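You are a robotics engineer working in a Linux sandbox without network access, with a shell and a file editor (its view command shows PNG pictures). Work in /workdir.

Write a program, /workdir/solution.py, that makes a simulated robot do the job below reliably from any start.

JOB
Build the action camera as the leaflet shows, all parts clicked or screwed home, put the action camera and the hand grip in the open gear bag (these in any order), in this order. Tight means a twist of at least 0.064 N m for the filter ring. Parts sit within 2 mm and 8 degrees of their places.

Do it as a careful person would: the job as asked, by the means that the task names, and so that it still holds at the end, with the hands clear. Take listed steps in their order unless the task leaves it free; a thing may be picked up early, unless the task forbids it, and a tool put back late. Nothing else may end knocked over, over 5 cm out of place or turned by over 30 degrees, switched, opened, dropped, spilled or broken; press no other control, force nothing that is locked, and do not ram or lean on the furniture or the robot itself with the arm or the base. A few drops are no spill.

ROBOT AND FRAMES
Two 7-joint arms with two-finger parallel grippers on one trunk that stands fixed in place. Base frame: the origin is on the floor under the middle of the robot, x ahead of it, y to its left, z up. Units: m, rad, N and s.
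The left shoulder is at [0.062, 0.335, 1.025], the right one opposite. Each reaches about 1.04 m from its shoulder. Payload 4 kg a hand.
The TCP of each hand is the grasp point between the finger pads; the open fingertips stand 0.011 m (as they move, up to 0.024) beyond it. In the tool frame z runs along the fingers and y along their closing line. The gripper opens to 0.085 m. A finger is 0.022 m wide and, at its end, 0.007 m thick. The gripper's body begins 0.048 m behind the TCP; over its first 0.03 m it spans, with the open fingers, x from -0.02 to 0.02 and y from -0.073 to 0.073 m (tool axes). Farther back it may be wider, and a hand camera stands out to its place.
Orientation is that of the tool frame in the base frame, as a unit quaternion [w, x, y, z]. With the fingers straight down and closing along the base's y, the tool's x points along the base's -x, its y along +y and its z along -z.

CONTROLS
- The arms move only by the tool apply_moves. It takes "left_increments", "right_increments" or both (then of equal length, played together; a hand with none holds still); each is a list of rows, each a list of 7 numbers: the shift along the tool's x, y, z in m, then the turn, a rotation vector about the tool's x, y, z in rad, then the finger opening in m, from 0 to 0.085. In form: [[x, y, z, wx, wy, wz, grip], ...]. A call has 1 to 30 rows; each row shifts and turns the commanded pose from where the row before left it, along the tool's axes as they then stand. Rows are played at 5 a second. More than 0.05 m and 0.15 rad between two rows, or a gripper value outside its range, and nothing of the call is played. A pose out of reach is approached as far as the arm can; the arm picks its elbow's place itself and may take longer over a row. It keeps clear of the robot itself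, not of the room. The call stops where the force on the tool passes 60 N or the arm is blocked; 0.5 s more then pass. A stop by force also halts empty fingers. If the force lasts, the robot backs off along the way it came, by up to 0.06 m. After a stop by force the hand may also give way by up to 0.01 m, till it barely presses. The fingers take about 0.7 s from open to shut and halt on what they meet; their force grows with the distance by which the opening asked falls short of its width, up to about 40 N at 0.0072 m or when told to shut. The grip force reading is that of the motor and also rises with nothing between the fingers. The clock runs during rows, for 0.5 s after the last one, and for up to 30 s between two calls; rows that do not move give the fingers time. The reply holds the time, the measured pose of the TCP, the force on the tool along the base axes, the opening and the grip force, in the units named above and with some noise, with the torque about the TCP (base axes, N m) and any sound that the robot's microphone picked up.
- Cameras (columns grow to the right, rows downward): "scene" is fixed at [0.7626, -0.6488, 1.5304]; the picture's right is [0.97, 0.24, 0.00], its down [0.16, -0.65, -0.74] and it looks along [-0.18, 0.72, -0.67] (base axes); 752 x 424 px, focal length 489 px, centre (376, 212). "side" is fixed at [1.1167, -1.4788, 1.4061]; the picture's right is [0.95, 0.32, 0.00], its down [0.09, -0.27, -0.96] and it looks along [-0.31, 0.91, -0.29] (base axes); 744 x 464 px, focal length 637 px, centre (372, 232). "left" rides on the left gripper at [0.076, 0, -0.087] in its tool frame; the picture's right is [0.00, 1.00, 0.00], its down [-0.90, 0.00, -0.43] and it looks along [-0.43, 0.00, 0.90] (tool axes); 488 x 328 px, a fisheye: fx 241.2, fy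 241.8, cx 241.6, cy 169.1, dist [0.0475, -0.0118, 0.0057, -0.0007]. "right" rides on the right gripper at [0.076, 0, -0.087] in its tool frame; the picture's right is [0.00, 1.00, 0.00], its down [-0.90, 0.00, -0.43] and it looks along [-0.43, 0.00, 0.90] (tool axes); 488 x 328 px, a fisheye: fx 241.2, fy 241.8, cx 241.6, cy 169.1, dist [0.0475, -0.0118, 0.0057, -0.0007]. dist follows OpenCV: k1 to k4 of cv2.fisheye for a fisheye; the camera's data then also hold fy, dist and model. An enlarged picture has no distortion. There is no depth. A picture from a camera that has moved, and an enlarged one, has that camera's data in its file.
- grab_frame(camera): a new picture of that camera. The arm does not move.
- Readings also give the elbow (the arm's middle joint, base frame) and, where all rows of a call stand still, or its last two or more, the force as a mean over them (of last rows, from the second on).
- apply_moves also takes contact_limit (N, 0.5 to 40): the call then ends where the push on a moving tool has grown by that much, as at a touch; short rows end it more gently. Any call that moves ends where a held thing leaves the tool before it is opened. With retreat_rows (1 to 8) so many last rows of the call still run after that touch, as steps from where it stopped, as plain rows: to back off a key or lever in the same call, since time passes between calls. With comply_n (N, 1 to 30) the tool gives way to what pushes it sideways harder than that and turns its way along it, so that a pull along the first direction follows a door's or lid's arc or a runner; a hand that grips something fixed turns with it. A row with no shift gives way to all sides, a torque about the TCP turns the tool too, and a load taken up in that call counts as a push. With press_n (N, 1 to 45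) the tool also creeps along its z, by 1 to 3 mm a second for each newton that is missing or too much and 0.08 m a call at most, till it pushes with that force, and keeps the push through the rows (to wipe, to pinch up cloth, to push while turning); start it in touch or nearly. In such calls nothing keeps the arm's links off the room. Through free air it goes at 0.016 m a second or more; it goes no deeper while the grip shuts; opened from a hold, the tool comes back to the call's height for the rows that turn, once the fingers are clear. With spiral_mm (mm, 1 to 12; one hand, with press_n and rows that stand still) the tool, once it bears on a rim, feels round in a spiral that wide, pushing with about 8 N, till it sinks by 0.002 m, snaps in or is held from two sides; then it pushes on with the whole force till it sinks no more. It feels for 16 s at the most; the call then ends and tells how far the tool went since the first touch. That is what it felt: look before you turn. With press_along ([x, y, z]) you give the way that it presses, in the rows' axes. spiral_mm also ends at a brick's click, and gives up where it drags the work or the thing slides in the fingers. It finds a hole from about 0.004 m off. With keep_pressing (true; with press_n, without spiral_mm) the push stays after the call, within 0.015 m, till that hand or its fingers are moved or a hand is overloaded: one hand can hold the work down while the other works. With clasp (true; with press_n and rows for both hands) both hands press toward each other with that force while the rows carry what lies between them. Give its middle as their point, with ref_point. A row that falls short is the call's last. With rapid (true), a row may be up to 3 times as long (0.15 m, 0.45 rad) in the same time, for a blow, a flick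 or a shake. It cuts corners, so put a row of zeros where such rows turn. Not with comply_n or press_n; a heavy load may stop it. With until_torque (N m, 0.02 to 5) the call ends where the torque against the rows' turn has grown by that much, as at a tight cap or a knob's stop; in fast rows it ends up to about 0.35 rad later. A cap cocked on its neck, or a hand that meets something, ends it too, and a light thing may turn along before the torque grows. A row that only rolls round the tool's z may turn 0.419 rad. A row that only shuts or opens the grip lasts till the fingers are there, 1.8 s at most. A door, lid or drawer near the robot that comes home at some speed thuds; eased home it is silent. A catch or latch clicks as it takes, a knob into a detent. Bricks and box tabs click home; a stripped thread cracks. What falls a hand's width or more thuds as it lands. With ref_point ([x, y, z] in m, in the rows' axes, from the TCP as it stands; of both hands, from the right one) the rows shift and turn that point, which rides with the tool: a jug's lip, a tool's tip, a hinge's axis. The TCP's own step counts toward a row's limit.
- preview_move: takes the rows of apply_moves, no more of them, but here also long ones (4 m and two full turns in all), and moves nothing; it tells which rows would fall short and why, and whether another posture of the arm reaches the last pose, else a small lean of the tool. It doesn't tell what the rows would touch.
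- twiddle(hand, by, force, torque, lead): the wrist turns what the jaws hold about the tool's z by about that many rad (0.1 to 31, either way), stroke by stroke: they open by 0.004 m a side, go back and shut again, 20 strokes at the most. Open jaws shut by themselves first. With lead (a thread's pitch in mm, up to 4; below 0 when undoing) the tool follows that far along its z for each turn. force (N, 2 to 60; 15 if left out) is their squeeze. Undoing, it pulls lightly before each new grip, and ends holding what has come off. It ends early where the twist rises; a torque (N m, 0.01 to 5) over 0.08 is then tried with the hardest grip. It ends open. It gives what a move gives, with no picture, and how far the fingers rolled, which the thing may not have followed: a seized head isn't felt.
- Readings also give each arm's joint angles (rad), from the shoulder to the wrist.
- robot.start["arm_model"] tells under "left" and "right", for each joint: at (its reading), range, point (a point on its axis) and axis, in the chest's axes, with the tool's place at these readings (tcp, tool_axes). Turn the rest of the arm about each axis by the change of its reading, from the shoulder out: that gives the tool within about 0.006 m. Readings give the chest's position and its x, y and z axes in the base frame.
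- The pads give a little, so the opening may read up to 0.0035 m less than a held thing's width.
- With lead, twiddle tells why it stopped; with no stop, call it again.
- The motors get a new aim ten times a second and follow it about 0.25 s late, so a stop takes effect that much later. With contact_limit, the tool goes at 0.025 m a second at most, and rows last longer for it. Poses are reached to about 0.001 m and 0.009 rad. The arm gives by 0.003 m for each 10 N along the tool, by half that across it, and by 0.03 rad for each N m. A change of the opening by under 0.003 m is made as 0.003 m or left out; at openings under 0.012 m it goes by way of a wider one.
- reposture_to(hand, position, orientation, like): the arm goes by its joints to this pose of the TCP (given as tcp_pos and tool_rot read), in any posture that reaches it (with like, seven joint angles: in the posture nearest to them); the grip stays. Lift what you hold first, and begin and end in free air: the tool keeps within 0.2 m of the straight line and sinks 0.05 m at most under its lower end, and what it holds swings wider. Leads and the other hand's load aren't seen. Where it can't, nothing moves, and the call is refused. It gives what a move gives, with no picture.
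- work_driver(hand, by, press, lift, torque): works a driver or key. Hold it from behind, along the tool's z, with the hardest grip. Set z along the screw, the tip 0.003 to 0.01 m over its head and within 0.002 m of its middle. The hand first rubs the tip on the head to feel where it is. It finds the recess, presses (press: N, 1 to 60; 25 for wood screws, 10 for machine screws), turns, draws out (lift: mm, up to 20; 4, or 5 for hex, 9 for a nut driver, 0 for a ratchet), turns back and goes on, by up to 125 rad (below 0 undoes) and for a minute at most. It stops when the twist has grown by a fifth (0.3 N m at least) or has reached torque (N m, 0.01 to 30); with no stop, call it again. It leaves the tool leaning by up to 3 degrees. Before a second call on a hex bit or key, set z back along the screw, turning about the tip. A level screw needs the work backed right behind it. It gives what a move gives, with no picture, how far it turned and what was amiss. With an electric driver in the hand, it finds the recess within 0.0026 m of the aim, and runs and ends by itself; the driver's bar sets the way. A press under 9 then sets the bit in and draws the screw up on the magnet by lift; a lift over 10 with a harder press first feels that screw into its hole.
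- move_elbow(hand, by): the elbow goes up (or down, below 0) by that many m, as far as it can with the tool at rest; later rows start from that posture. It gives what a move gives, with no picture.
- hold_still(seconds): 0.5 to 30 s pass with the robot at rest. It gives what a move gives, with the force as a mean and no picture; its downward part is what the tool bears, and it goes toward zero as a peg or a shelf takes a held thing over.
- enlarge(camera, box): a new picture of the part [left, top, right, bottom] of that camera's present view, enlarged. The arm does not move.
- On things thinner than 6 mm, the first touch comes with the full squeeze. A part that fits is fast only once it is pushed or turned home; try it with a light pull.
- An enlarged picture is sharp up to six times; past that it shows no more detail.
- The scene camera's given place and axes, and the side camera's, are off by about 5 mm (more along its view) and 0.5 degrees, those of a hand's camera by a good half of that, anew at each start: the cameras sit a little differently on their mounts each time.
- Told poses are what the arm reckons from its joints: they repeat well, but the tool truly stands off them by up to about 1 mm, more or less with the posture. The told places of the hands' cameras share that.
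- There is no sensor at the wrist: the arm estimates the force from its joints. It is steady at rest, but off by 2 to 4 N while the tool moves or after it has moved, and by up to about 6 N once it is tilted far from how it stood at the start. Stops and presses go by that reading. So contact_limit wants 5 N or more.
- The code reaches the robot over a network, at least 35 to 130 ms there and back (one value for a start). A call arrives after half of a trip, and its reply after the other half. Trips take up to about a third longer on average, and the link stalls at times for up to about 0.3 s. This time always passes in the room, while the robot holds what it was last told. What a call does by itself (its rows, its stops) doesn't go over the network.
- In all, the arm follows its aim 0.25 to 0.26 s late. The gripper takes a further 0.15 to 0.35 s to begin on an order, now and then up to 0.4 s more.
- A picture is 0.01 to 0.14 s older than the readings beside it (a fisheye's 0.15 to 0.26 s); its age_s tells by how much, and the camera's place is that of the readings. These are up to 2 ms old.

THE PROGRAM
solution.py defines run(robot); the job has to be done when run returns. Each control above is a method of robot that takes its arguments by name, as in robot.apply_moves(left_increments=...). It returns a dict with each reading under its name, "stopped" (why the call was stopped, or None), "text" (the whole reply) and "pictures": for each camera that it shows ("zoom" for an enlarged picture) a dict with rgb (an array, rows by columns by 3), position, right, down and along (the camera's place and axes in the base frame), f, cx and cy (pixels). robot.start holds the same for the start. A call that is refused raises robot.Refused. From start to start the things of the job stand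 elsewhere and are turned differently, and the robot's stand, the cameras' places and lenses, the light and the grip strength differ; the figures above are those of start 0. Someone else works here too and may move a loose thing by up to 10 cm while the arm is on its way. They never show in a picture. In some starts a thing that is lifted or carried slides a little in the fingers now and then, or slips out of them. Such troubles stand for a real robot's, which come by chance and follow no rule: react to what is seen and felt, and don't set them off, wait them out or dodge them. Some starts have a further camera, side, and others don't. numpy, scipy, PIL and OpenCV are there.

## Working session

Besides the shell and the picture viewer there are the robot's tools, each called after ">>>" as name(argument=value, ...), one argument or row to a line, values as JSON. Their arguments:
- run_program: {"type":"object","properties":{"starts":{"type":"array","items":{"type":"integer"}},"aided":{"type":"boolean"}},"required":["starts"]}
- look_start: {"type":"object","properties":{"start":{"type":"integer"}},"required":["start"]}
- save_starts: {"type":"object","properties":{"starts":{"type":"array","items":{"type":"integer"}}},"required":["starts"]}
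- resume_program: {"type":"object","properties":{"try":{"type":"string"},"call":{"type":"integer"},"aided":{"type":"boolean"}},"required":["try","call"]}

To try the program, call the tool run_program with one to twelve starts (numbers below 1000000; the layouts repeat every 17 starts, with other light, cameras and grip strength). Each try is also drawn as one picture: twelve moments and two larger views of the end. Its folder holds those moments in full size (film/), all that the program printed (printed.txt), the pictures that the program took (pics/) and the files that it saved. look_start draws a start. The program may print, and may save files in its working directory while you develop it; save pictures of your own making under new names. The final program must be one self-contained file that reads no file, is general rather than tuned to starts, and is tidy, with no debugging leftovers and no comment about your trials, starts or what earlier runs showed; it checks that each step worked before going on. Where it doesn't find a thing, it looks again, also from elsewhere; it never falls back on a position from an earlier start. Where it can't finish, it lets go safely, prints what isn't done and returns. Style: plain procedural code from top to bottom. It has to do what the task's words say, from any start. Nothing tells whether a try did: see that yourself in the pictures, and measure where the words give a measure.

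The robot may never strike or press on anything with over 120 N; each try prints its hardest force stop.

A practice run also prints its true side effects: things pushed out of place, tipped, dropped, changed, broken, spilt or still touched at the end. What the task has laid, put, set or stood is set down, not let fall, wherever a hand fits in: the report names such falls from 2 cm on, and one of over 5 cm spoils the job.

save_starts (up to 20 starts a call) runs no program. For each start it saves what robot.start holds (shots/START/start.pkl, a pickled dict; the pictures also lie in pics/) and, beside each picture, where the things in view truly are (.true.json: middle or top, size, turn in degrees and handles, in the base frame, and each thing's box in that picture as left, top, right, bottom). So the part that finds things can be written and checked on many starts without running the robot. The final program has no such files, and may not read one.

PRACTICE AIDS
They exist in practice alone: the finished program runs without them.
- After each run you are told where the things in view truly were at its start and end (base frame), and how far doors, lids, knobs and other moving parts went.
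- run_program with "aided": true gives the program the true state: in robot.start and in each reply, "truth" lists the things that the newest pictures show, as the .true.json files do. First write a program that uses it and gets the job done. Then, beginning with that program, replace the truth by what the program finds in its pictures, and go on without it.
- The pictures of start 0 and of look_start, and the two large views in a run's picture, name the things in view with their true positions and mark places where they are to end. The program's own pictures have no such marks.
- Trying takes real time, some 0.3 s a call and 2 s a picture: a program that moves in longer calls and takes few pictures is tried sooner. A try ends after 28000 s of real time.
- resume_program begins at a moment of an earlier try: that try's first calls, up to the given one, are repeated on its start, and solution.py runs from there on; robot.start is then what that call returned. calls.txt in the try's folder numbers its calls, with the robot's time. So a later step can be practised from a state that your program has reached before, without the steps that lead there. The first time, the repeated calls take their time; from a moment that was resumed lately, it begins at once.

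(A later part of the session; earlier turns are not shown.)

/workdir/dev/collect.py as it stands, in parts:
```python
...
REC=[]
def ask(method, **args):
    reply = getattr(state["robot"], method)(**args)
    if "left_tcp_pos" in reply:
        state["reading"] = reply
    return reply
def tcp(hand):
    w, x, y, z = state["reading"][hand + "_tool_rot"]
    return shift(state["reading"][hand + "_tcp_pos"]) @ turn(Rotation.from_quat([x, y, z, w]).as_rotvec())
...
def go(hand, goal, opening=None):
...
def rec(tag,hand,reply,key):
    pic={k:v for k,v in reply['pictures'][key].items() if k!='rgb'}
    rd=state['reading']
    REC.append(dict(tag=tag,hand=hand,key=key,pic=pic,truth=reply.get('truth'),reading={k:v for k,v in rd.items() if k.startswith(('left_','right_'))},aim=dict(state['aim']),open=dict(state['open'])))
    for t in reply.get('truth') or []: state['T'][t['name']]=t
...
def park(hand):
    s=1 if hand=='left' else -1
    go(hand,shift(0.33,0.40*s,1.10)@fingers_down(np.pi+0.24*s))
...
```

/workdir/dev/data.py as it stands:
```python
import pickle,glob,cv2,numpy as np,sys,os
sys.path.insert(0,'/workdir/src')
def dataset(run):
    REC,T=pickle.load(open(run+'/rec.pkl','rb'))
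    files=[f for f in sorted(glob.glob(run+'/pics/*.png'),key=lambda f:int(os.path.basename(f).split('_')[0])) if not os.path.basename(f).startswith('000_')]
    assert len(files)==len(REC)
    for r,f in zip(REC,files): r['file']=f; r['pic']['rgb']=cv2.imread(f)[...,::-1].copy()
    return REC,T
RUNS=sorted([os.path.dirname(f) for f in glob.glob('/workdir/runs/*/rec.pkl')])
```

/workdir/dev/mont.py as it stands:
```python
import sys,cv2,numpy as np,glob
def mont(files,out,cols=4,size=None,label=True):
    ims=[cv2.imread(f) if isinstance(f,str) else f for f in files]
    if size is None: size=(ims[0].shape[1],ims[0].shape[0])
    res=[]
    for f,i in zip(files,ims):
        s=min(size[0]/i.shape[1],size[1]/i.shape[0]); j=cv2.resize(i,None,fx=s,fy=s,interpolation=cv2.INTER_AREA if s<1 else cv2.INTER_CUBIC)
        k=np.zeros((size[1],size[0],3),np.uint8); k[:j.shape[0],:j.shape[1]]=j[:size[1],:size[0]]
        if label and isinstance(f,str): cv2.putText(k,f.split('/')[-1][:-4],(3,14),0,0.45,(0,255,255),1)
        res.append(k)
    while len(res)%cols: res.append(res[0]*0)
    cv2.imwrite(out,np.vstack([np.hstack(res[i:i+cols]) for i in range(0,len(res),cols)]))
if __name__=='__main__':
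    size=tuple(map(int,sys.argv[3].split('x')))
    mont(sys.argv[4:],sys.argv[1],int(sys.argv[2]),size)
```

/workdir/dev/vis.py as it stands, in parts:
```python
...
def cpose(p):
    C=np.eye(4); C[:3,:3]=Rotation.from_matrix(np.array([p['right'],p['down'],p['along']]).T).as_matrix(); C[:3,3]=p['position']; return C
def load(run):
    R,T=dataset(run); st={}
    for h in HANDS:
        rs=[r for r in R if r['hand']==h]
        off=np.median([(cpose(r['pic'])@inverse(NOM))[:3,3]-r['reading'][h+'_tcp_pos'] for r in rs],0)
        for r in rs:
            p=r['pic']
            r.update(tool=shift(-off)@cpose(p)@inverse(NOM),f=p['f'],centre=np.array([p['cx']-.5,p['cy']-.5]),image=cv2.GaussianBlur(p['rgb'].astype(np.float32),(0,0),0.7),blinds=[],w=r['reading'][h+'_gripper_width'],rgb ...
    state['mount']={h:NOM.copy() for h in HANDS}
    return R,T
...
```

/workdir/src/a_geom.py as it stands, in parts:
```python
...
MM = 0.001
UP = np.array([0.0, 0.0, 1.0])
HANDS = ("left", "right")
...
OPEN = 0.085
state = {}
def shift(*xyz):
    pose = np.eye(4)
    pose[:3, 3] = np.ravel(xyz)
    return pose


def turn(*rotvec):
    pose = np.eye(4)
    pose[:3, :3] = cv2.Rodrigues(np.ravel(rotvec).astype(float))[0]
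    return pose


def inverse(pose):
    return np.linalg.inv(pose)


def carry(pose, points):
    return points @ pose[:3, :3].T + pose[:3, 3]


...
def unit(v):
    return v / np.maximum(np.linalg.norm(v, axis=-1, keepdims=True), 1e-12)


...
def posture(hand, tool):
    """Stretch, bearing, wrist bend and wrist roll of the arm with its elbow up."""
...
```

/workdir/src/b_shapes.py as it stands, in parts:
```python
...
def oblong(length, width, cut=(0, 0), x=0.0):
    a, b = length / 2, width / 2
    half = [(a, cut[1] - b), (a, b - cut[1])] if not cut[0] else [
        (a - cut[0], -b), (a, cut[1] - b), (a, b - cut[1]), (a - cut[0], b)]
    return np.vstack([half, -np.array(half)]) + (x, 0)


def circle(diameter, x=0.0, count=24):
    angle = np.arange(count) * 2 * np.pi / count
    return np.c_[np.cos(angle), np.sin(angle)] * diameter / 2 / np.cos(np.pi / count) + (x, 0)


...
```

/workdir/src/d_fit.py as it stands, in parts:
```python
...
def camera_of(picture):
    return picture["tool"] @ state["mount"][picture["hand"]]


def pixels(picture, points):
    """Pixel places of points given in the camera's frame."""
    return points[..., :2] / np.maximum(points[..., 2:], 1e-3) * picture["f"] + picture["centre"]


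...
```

View /tmp/m.png

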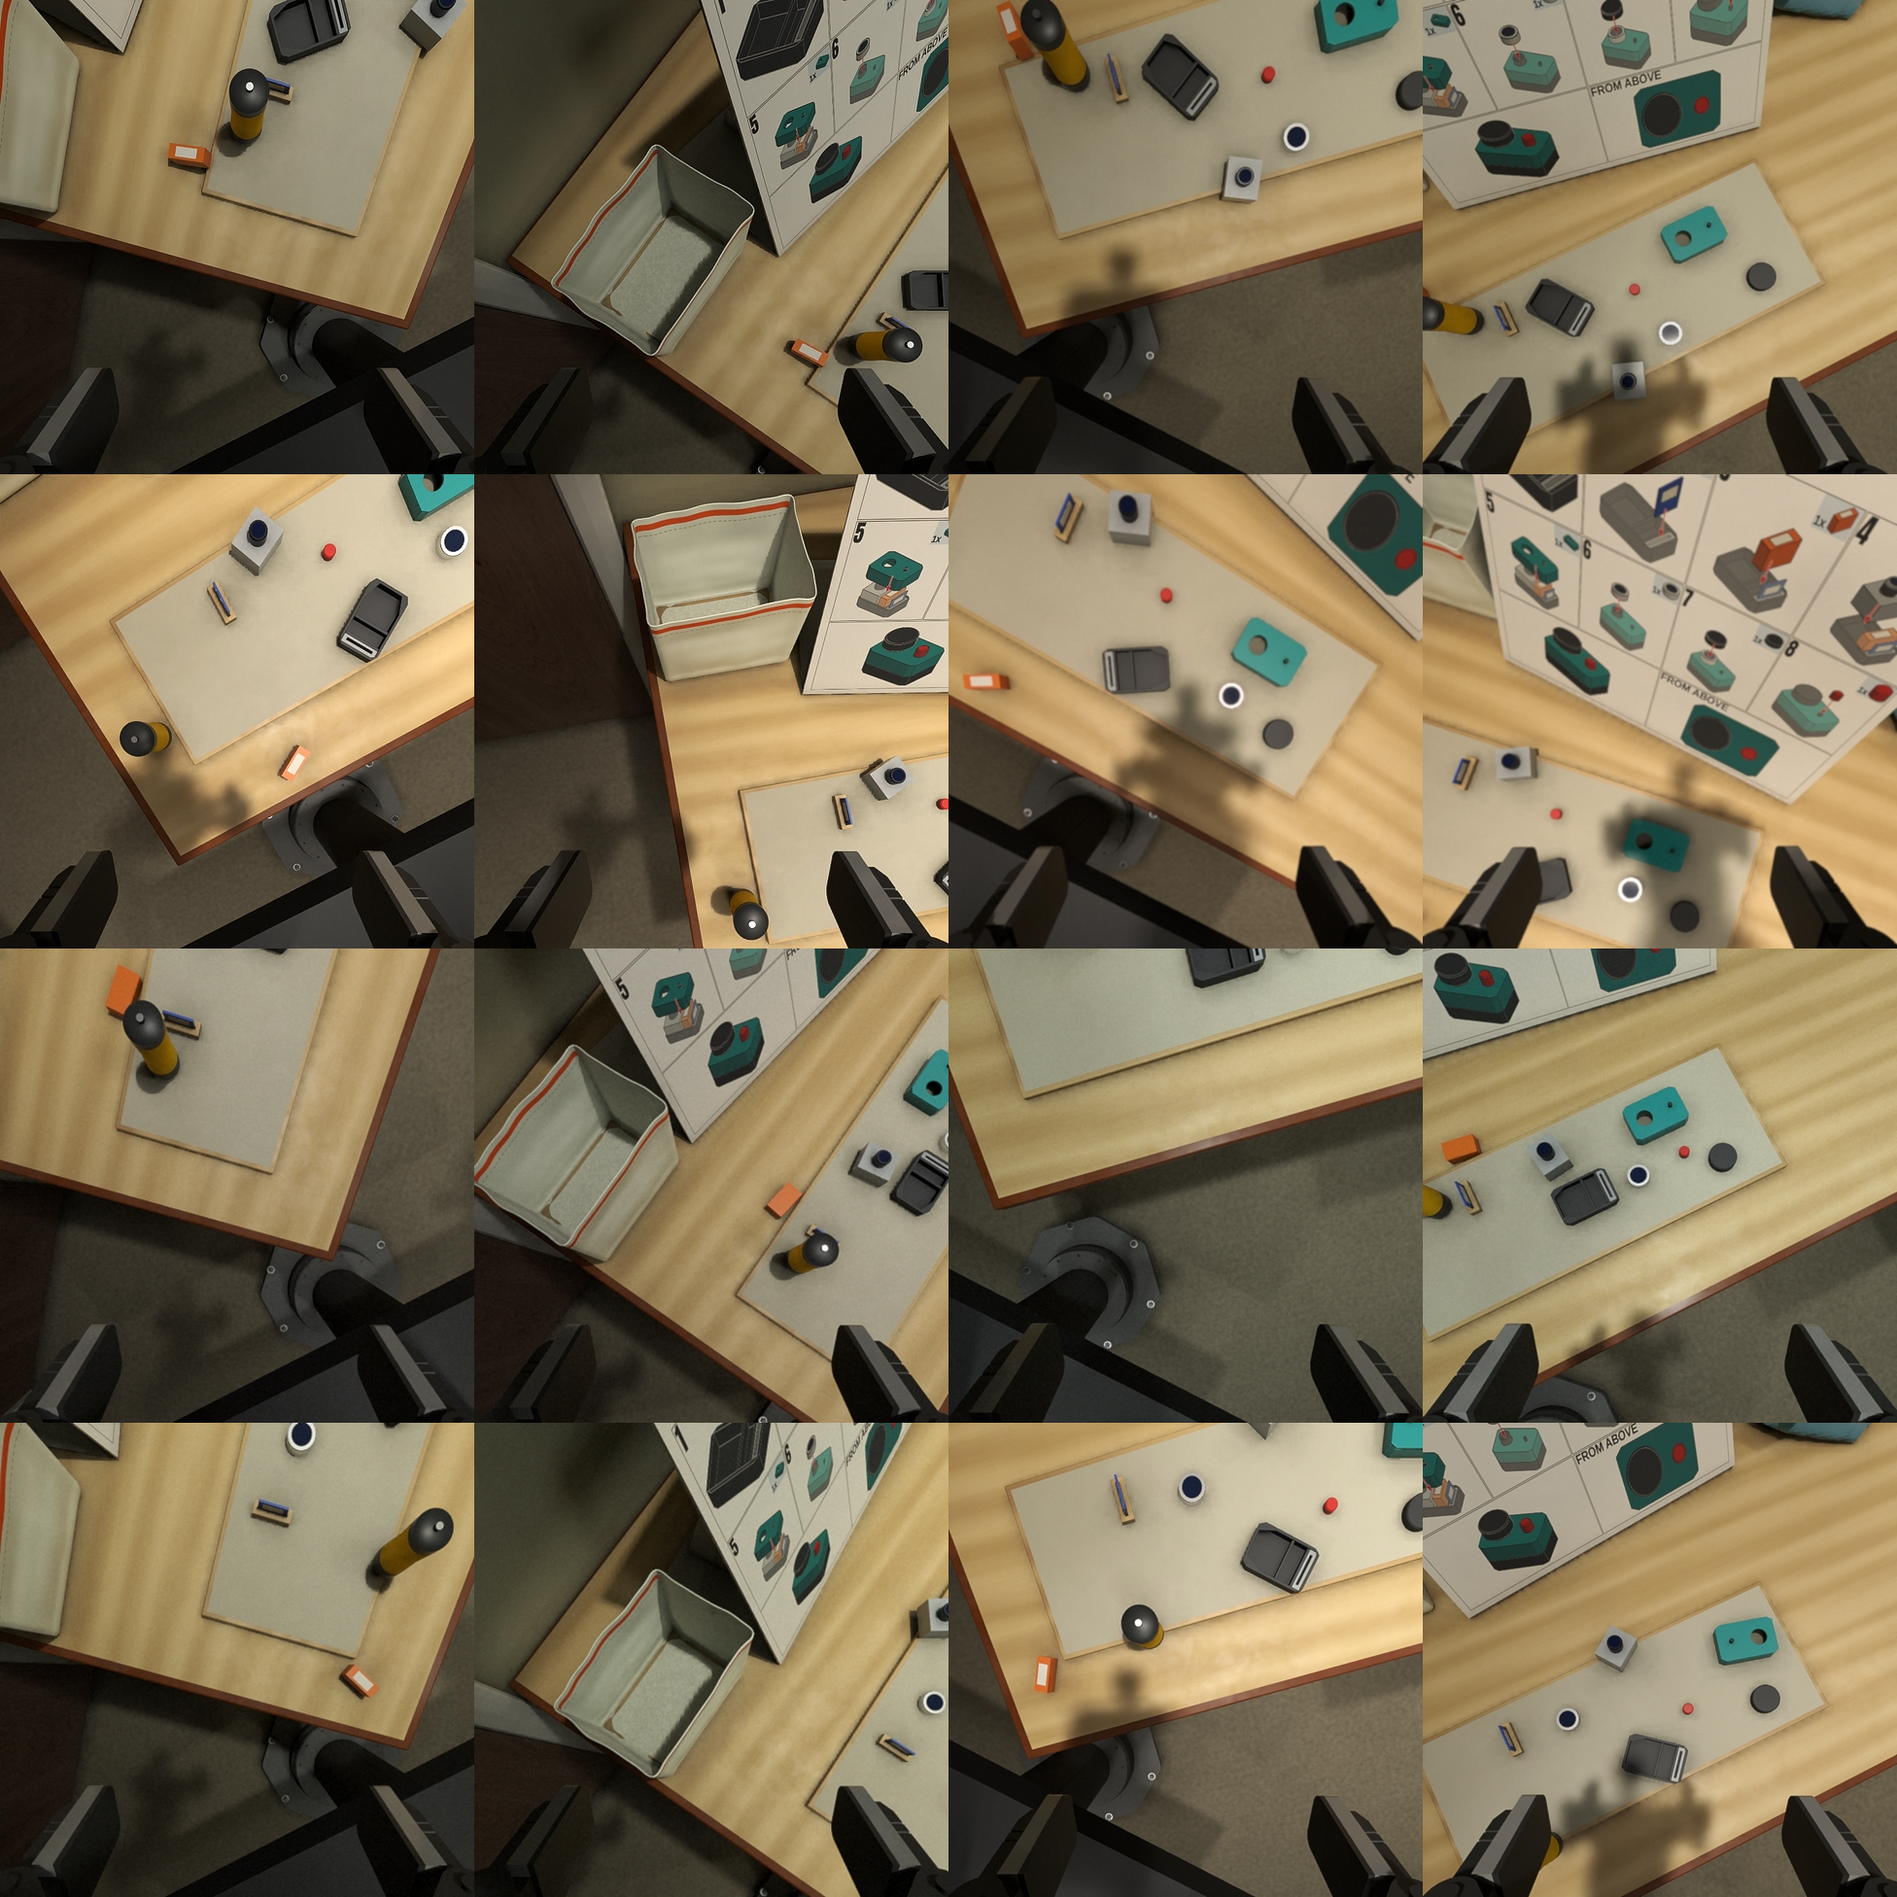

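```bash
cd /workdir; cat > dev/m1.py <<'E'
exec(open('/workdir/dev/vis.py').read())
PM=pickle.load(open('/workdir/dev/padmounts.pkl','rb'))
ims=[]
for run in [RUNS[2],RUNS[9],RUNS[10]]:
    R,T=load(run); state['mount']={h:PM[run,h] for h in HANDS}
    b=T['open gear bag']; print(b)
    P=shift(b['centre'][0],b['centre'][1],0.74)@turn(0,0,np.radians(T['memory card']['yaw']))
    for r in R:
        if r['tag']=='bag':
            im=np.ascontiguousarray((255*(r['rgb']/255.)**0.7).astype('uint8')[...,::-1]); im=cv2.resize(im,None,fx=1.3,fy=1.3,interpolation=cv2.INTER_CUBIC)
            for z,c in((0,(255,0,0)),(100,(0,255,0)),(110,(0,255,255))):
                u=pixels(r,carry(inverse(camera_of(r))@P,np.c_[oblong(160,110),[z]*4]*MM))*1.3
                cv2.polylines(im,[u.astype(np.int32)],True,c,1,cv2.LINE_AA)
            ims.append(im)
mont([ims[i] for i in(0,2,4,1,3,5)],'/tmp/m.png',3)
E
python3 dev/m1.py; for r in 009 010 011; do echo == $r; cut -c1-230 runs/${r}_start4/printed.txt | tail -32; done
```

```text
{'name': 'open gear bag', 'centre': [0.71, 0.185, 0.794], 'corners': [[0.655, 0.265, 0.84], [0.655, 0.105, 0.74], [0.765, 0.105, 0.74], [0.765, 0.265, 0.74]], 'top_z': 0.865}
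{'name': 'open gear bag', 'centre': [0.654, 0.28, 0.794], 'corners': [[0.559, 0.297, 0.84], [0.672, 0.184, 0.74], [0.749, 0.262, 0.74], [0.636, 0.375, 0.74]], 'top_z': 0.865}
{'name': 'open gear bag', 'centre': [0.81, 0.185, 0.794], 'corners': [[0.755, 0.265, 0.84], [0.755, 0.105, 0.74], [0.865, 0.105, 0.74], [0.865, 0.265, 0.74]], 'top_z': 0.865}
== 009
   TRUE filter ring {'centre': [0.547, -0.097, 0.785], 'yaw': 105.0, 'tilt': 0, 'foot_top_z': [0.78, 0.79]}
20 [0.27, 0.25, 0.33, 0.19, 0.3, 0.29, 0.33, 0.23, 0.22, 0.21, 0.49, 0.22, 0.37, 0.36, 0.25, 0.33] 0.29
[0.8058, 0.8055, 0.805, 0.8044, 0.8038, 0.8039, 0.8037, 0.8038, 0.8039, 0.8038, 0.8037, 0.8036, 0.8036, 0.8038, 0.8037, 0.8037]
end: p=[544.2 -98.5 803.7] yaw=115.1 F=[-0.4, -2.0, 20.0] T=[-0.26, 0.13, 0.33] w=0.0289 t=418.6 []
relax: p=[543.7 -98.7 803.9] yaw=114.2 F=[3.6, -0.2, 6.1] T=[-0.08, -0.02, 0.2] w=0.0289 t=419.8 []
move off [-3.2  1.2 -2.9] None [0.695, 0.789, 0.421, 1.497, -0.36, 0.939, -1.314]
   TRUE front cover {'centre': [0.559, -0.096, 0.774], 'yaw': 15.0, 'tilt': 0, 'foot_top_z': [0.763, 0.785]}
   TRUE filter ring {'centre': [0.544, -0.1, 0.786], 'yaw': 47.0, 'tilt': 0, 'foot_top_z': [0.78, 0.791]}
grip: p=[545.4 -99.2 804.9] yaw=-61.8 F=[-4.7, -3.6, 26.1] T=[0.25, 0.36, 0.25] w=0.0285 t=432.6 []
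   TRUE front cover {'centre': [0.559, -0.11, 0.774], 'yaw': -51.0, 'tilt': 0, 'foot_top_z': [0.763, 0.785]}
   TRUE filter ring {'centre': [0.549, -0.098, 0.785], 'yaw': -21.0, 'tilt': 0, 'foot_top_z': [0.78, 0.79]}
   TRUE front cover {'centre': [0.547, -0.113, 0.774], 'yaw': -108.0, 'tilt': 0, 'foot_top_z': [0.763, 0.785]}
   TRUE filter ring {'centre': [0.552, -0.098, 0.785], 'yaw': -78.0, 'tilt': 0, 'foot_top_z': [0.78, 0.79]}
30 [0.37, 0.4, 0.28, 0.52, 0.26, 0.46, 0.37, 0.53, 0.35, 0.53, 0.56, 0.45, 0.46, 0.37, 0.57, 0.71] 0.44937499999999997
[0.8037, 0.8036, 0.8033, 0.8034, 0.8035, 0.8036, 0.8035, 0.8035, 0.8034, 0.8034, 0.8033, 0.8034, 0.8034, 0.8034, 0.8034, 0.8034]
end: p=[550.8 -99.1 803.4] yaw=115.6 F=[2.3, -0.5, 31.2] T=[-0.42, 0.76, 0.71] w=0.0285 t=448.4 []
relax: p=[548.  -99.8 803.9] yaw=114.5 F=[5.9, 1.3, 9.5] T=[-0.37, 0.47, 0.17] w=0.0285 t=449.5 []
move off [-2.8  0.4 -4.5] None [0.693, 0.796, 0.435, 1.497, -0.379, 0.932, -1.29]
   TRUE front cover {'centre': [0.533, -0.104, 0.774], 'yaw': -166.0, 'tilt': 0, 'foot_top_z': [0.763, 0.785]}
   TRUE filter ring {'centre': [0.548, -0.1, 0.786], 'yaw': -136.0, 'tilt': 0, 'foot_top_z': [0.781, 0.791]}
grip: p=[ 548.8 -100.3  803.4] yaw=-62.6 F=[-10.3, -6.3, 43.6] T=[-0.39, 0.41, 0.12] w=0.0281 t=462.4 []
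   TRUE front cover {'centre': [0.549, -0.084, 0.774], 'yaw': 128.0, 'tilt': 0, 'foot_top_z': [0.762, 0.785]}
   TRUE filter ring {'centre': [0.559, -0.096, 0.785], 'yaw': 158.0, 'tilt': 0, 'foot_top_z': [0.78, 0.79]}
   TRUE front cover {'centre': [0.567, -0.088, 0.774], 'yaw': 71.0, 'tilt': 1, 'foot_top_z': [0.762, 0.786]}
   TRUE filter ring {'centre': [0.562, -0.102, 0.785], 'yaw': 101.0, 'tilt': 1, 'foot_top_z': [0.78, 0.79]}
45 [0.6, 0.54, 0.63, 0.57, 0.69, 0.56, 0.59, 0.53, 0.41, 0.43, 0.65, 0.6, 0.58, 0.57, 0.53, 0.67] 0.571875
[0.8033, 0.803, 0.8033, 0.803, 0.8032, 0.8032, 0.8031, 0.8032, 0.803, 0.803, 0.8035, 0.803, 0.8029, 0.8031, 0.803, 0.803]
end: p=[ 557.1 -105.9  803. ] yaw=114.8 F=[0.2, -11.5, 50.5] T=[-0.24, 0.93, 0.67] w=0.0285 t=477.6 []
relax: p=[ 552.2 -102.9  803.4] yaw=113.8 F=[3.8, -4.2, 15.2] T=[-0.13, 0.05, 0.29] w=0.0285 t=478.7 []
move off [-3.5  2.6 -7.1] None [0.696, 0.808, 0.452, 1.487, -0.4, 0.939, -1.274]
   TRUE front cover {'centre': [0.568, -0.1, 0.774], 'yaw': 13.0, 'tilt': 0, 'foot_top_z': [0.763, 0.785]}
   TRUE filter ring {'centre': [0.553, -0.104, 0.786], 'yaw': 44.0, 'tilt': 0, 'foot_top_z': [0.781, 0.791]}
== 010
press 10: p=[590.1 -94.1 812.5] yaw=-166.7 F=[0.4, -1.3, 10.5] T=[0.08, 0.24, 0.06] w=0.0137 t=525.6 []
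   base of part at 36.36968843074628
press 15: p=[591.4 -93.6 812.4] yaw=-166.7 F=[-0.4, -1.5, 14.9] T=[0.08, 0.26, 0.06] w=0.0137 t=527.4 []
   base of part at 36.26968843074629
press 20: p=[593.5 -93.1 808.8] yaw=-167.3 F=[0.5, -1.0, 18.2] T=[-0.04, -0.03, 0.11] w=0.0137 t=529.3 []
   base of part at 32.66968843074625
press 25: p=[594.  -92.3 807.7] yaw=-167.1 F=[-0.7, -1.1, 21.7] T=[-0.02, -0.06, 0.08] w=0.0137 t=531.1 []
   base of part at 31.569688430746258
   cam in tool [ 77.1  -0.8 -85.2]
relax: p=[590.8 -93.2 806.5] yaw=-167.3 F=[2.2, 1.9, 5.8] T=[-0.23, -0.03, 0.03] w=0.0137 t=532.3 []
   cam in tool [ 77.8  -0.7 -85.3]
   TRUE action camera {'centre': [0.564, -0.101, 0.756], 'yaw': 13.0, 'tilt': 0, 'foot_top_z': [0.749, 0.763]}
   TRUE shutter cap {'centre': [0.592, -0.093, 0.785], 'yaw': 149.0, 'tilt': 0, 'foot_top_z': [0.78, 0.789]}
   cam in tool [ 76.3   0.9 -86.6]
   cam in tool [ 77.5  -0.4 -86.5]
Traceback (most recent call last):
  File "solution.py", line 121, in run
    zoom(robot,h,[0.654,0.28,0.8],120)
    ~~~~^^^^^^^^^^^^^^^^^^^^^^^^^^^^^^
  File "solution.py", line 67, in zoom
    return robot.enlarge(camera=h,box=[int(u[0]-s),int(u[1]-s),int(u[0]+s),int(u[1]+s)])
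           ~~~~~~~~~~~~~^^^^^^^^^^^^^^^^^^^^^^^^^^^^^^^^^^^^^^^^^^^^^^^^^^^^^^^^^^^^^^^^
Refused: -50 is not a number from 0 to 328
== 011
settled [ 0.1    -0.8    -1.0697]
gripped shutter cap: p=[628.6 -91.1 780.6] yaw=-138.2 F=[1.5, -2.8, 14.8] T=[-0.23, 0.05, 0.11] w=0.0 t=521.8 []
move off [-1.8  0.4 -2.7] None [0.412, 0.909, 0.021, 1.124, -0.017, 1.11, 0.342]
move off [1.  1.3 3.4] None [0.485, 0.829, 0.136, 1.279, -0.122, 1.04, -0.103]
move off [-0.3 -2.6 -2.9] None [0.478, 0.86, 0.131, 1.306, -0.124, 0.988, -0.093]
settled [ 0.2746  0.0115 -0.2697]
   cam in tool [ 77.4  -0.6 -85.4]
touch: p=[589.3 -94.6 786.2] yaw=-166.7 F=[1.1, 0.5, 3.1] T=[-0.22, 0.18, -0.02] w=0.0 t=530.5 []
   base of part at 10.069688430746293
press 6: p=[589.2 -94.4 780.5] yaw=-166.7 F=[-0.5, 0.9, 2.8] T=[-0.29, 0.04, 0.08] w=0.0 t=532.3 []
   base of part at 4.369688430746255
press 10: p=[589.6 -94.5 772.8] yaw=-166.7 F=[-1.1, -0.2, 9.1] T=[-0.11, 0.16, 0.11] w=0.0 t=534.0 []
   base of part at -3.3303115692536744
press 15: p=[589.6 -94.5 772.7] yaw=-166.7 F=[-3.2, -1.4, 15.6] T=[-0.14, 0.24, 0.11] w=0.0 t=535.7 []
   base of part at -3.4303115692536634
press 20: p=[589.6 -94.5 772.7] yaw=-166.7 F=[-5.0, -2.3, 20.4] T=[-0.15, 0.29, 0.12] w=0.0 t=537.5 []
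   base of part at -3.4303115692536634
press 25: p=[589.5 -94.5 772.7] yaw=-166.7 F=[-6.7, -3.0, 25.4] T=[-0.19, 0.35, 0.09] w=0.0 t=539.2 []
   base of part at -3.4303115692536634
press 32: p=[589.5 -94.5 772.7] yaw=-166.7 F=[-9.1, -4.3, 31.9] T=[-0.2, 0.41, 0.11] w=0.0 t=541.0 []
   base of part at -3.4303115692536634
press 40: p=[589.5 -94.5 772.7] yaw=-166.7 F=[-12.1, -5.7, 40.0] T=[-0.25, 0.49, 0.12] w=0.0 t=542.7 []
   base of part at -3.4303115692536634
press 45: p=[589.5 -94.5 772.7] yaw=-166.7 F=[-13.9, -6.6, 45.1] T=[-0.25, 0.55, 0.11] w=0.0 t=544.5 []
   base of part at -3.4303115692536634
   cam in tool [ 77.7  -0.8 -85.3]
relax: p=[589.9 -94.5 772.8] yaw=-166.7 F=[0.2, 0.1, 11.4] T=[-0.21, 0.3, 0.08] w=0.0 t=545.7 []
move off [-0.7 -0.6 -5. ] None [0.478, 0.838, 0.124, 1.3, -0.113, 1.007, -0.103]
   cam in tool [ 77.7  -0.7 -85.4]
   TRUE action camera {'centre': [0.532, -0.133, 0.756], 'yaw': 4.0, 'tilt': 0, 'foot_top_z': [0.749, 0.763]}
   TRUE shutter cap {'centre': [0.621, -0.084, 0.753], 'yaw': 180.0, 'tilt': 0, 'foot_top_z': [0.749, 0.758]}
move off [1.8 3.  1.4] None [0.037, 0.133, 0.096, 1.868, -0.007, 1.143, 0.703]
```

View /tmp/m.png

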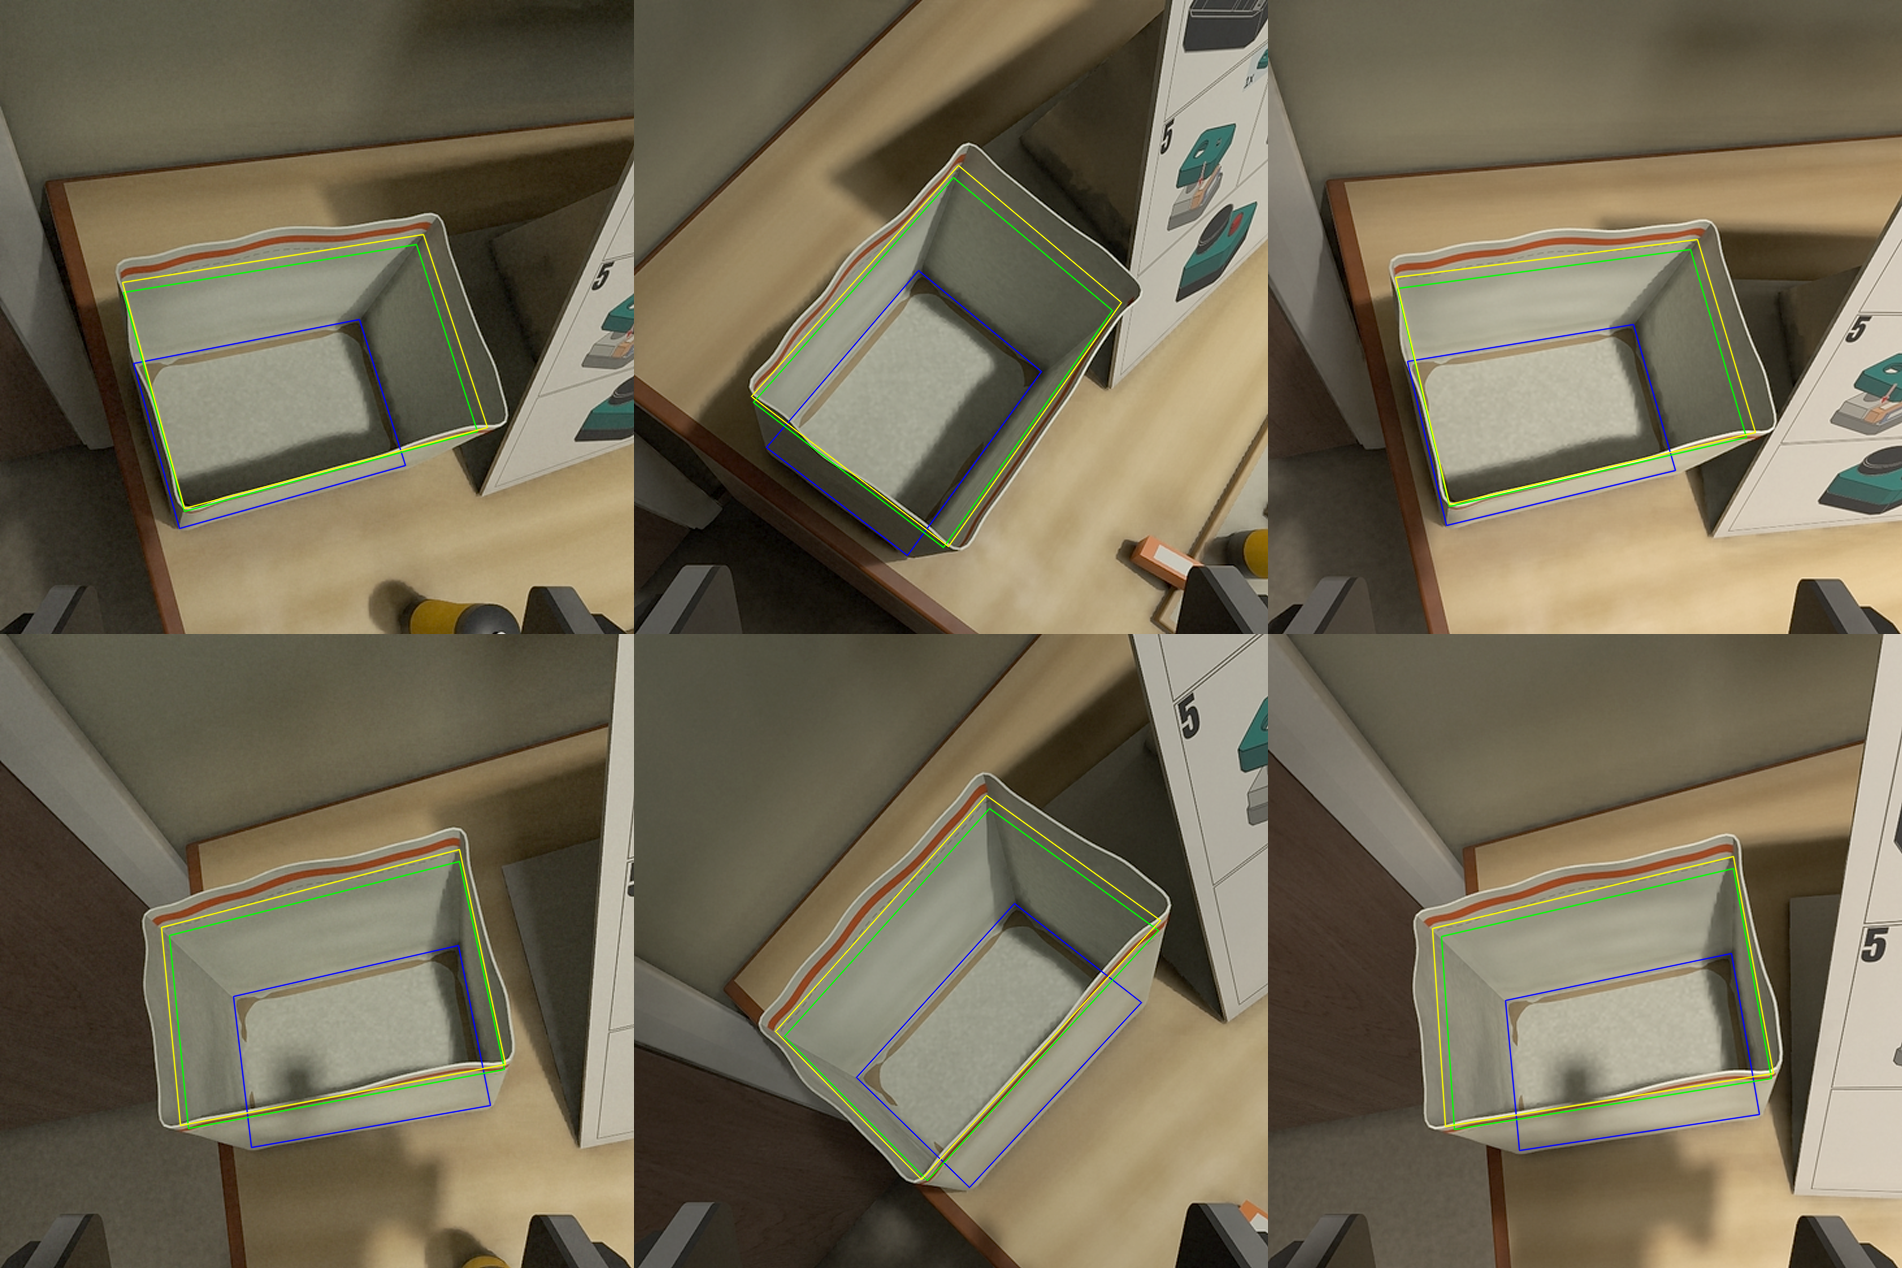

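```bash
cd /workdir; python3 - <<'E'
src=open('src/a_geom.py').read()+open('dev/collect.py').read().split('def run(robot)')[0]
src+='''
def run(robot):
    state.update(robot=robot,reading=robot.start,T={})
    state['aim']={h:tcp(h) for h in HANDS}; state['open']={h:OPEN for h in HANDS}
    park('left')
    cam=robot.start['pictures']['side']; C=np.array(cam['position'])
    for hand,P in(('right',np.array([0.5,-0.3,0.95])),('left',np.array([0.45,0.1,0.97]))):
      for a,w in ((0,0.048),(np.pi/2,0.048),(np.pi/2,0.085),(np.pi/2,0.0),(np.pi,0.048)) if hand=='right' else ((0,0.048),):
        mid=P+[0,0,0.08]; v=unit(mid-C); x=unit(np.cross(v,UP)); z=np.cross(v,x); z=-z if z[2]>0 else z
        T=np.eye(4); T[:3,:3]=np.array([x,np.cross(z,x),z]).T; T=shift(P)@T@turn(0,0,-a)
        if abs(posture(hand,T)[3])>2.5: T=T@turn(0,0,np.pi)
        go(hand,T,w); ask('hold_still',seconds=1)
        d=mid-C; u=np.array([d@cam['right'],d@cam['down']])/(d@cam['along'])*cam['f']+[cam['cx'],cam['cy']]
        rec('hand',hand,ask('enlarge',camera='side',box=[int(u[0]-72),int(max(u[1]-62,0)),int(u[0]+72),int(u[1]+56)]),'zoom')
      park(hand)
    pickle.dump((REC,{}),open('hand.pkl','wb'))
'''
open('solution.py','w').write(src)
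E
```

```text
(no output)
```

>>> run_program(
  starts=[0],
  aided=true,
)

```text
start 0: the program ran to its end; ended at 40 s after 21 calls; force stops 0; side effects: none; picture: runs/015_start0/film.png
truly, at the start (base frame, m): action camera middle [0.629, -0.033, 0.756], turned 123.0 degrees; memory card middle [0.541, 0.088, 0.761], turned -45.0 degrees; camera battery middle [0.531, 0.244, 0.752], turned 129.0 degrees; lens module middle [0.704, 0.006, 0.766], turned -73.0 degrees; front cover middle [0.754, -0.132, 0.76], turned 141.0 degrees; filter ring middle [0.626, -0.131, 0.754], turned -45.0 degrees; lens cap middle [0.691, -0.196, 0.754], turned -45.0 degrees; shutter cap middle [0.572, -0.094, 0.753], turned -160.0 degrees; open gear bag middle [0.654, 0.35, 0.794]; hand grip middle [0.429, 0.061, 0.798], turned 2.0 degrees
truly, at the end (base frame, m): action camera middle [0.629, -0.033, 0.756], turned 123.0 degrees; memory card middle [0.541, 0.088, 0.761], turned -45.0 degrees; camera battery middle [0.531, 0.244, 0.752], turned 129.0 degrees; lens module middle [0.704, 0.006, 0.766], turned -73.0 degrees; front cover middle [0.754, -0.132, 0.76], turned 141.0 degrees; filter ring middle [0.626, -0.131, 0.754], turned -45.0 degrees; lens cap middle [0.691, -0.196, 0.754], turned -45.0 degrees; shutter cap middle [0.572, -0.094, 0.753], turned -160.0 degrees; open gear bag middle [0.654, 0.35, 0.794]; hand grip middle [0.429, 0.061, 0.798], turned 2.0 degrees; cabin door lever middle [0.608, 0.695, 1.021], turned to -0.0 degrees (shut 0.0, open 40.0)
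truly, parts that move: cabin door lever turns from 0 (shut) to 40 (open) degrees: -0 at the start, -0 to -0 on the way, -0 at the end
```

```bash
cd /workdir; cat > dev/m2.py <<'E'
exec(open('/workdir/dev/vis.py').read())
run='/workdir/runs/015_start0'
R,_=pickle.load(open(run+'/hand.pkl','rb'))
files=[f for f in sorted(glob.glob(run+'/pics/*.png')) if not os.path.basename(f).startswith('000_')]
ims=[]
for r,f in zip(R,files):
    p=r['pic']; rgb=cv2.imread(f)[...,::-1]; h=r['hand']; w,x,y,z=r['reading'][h+'_tool_rot']
    T=shift(r['reading'][h+'_tcp_pos'])@turn(Rotation.from_quat([x,y,z,w]).as_rotvec()); C=cpose(p)
    v=inverse(T)[:3,:3]@C[:3,0]; ax=0 if abs(v[0])>abs(v[1]) else 1
    s=2.6; a=(np.arange(int(240*s))+.5)/s-120; b=(np.arange(int(290*s))+.5)/s-240
    A,B=np.meshgrid(a,b); P=np.zeros(A.shape+(3,)); P[...,ax]=A*MM; P[...,2]=B*MM
    Q=carry(inverse(C)@T,P); u=Q[...,:2]/Q[...,2:]*p['f']+[p['cx']-.5,p['cy']-.5]
    im=cv2.remap(np.ascontiguousarray(rgb),u.astype(np.float32),None,cv2.INTER_CUBIC); im=np.ascontiguousarray((255*(im/255.)**0.45).astype('uint8')[...,::-1])
    for i in range(-120,121,20):
        for j in range(-240,51,20): cv2.circle(im,(int((i+120)*s),int((j+240)*s)),2,(0,0,255) if i==0 or j==0 else (255,0,0) if i%100==0 or j%100==0 else (0,255,255),-1)
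    cv2.putText(im,'xy'[ax]+' '+h,(5,20),0,0.7,(0,255,0),2); ims.append(im)
mont(ims,'/tmp/m.png',3)
E
python3 dev/m2.py
```

```text
(no output)
```

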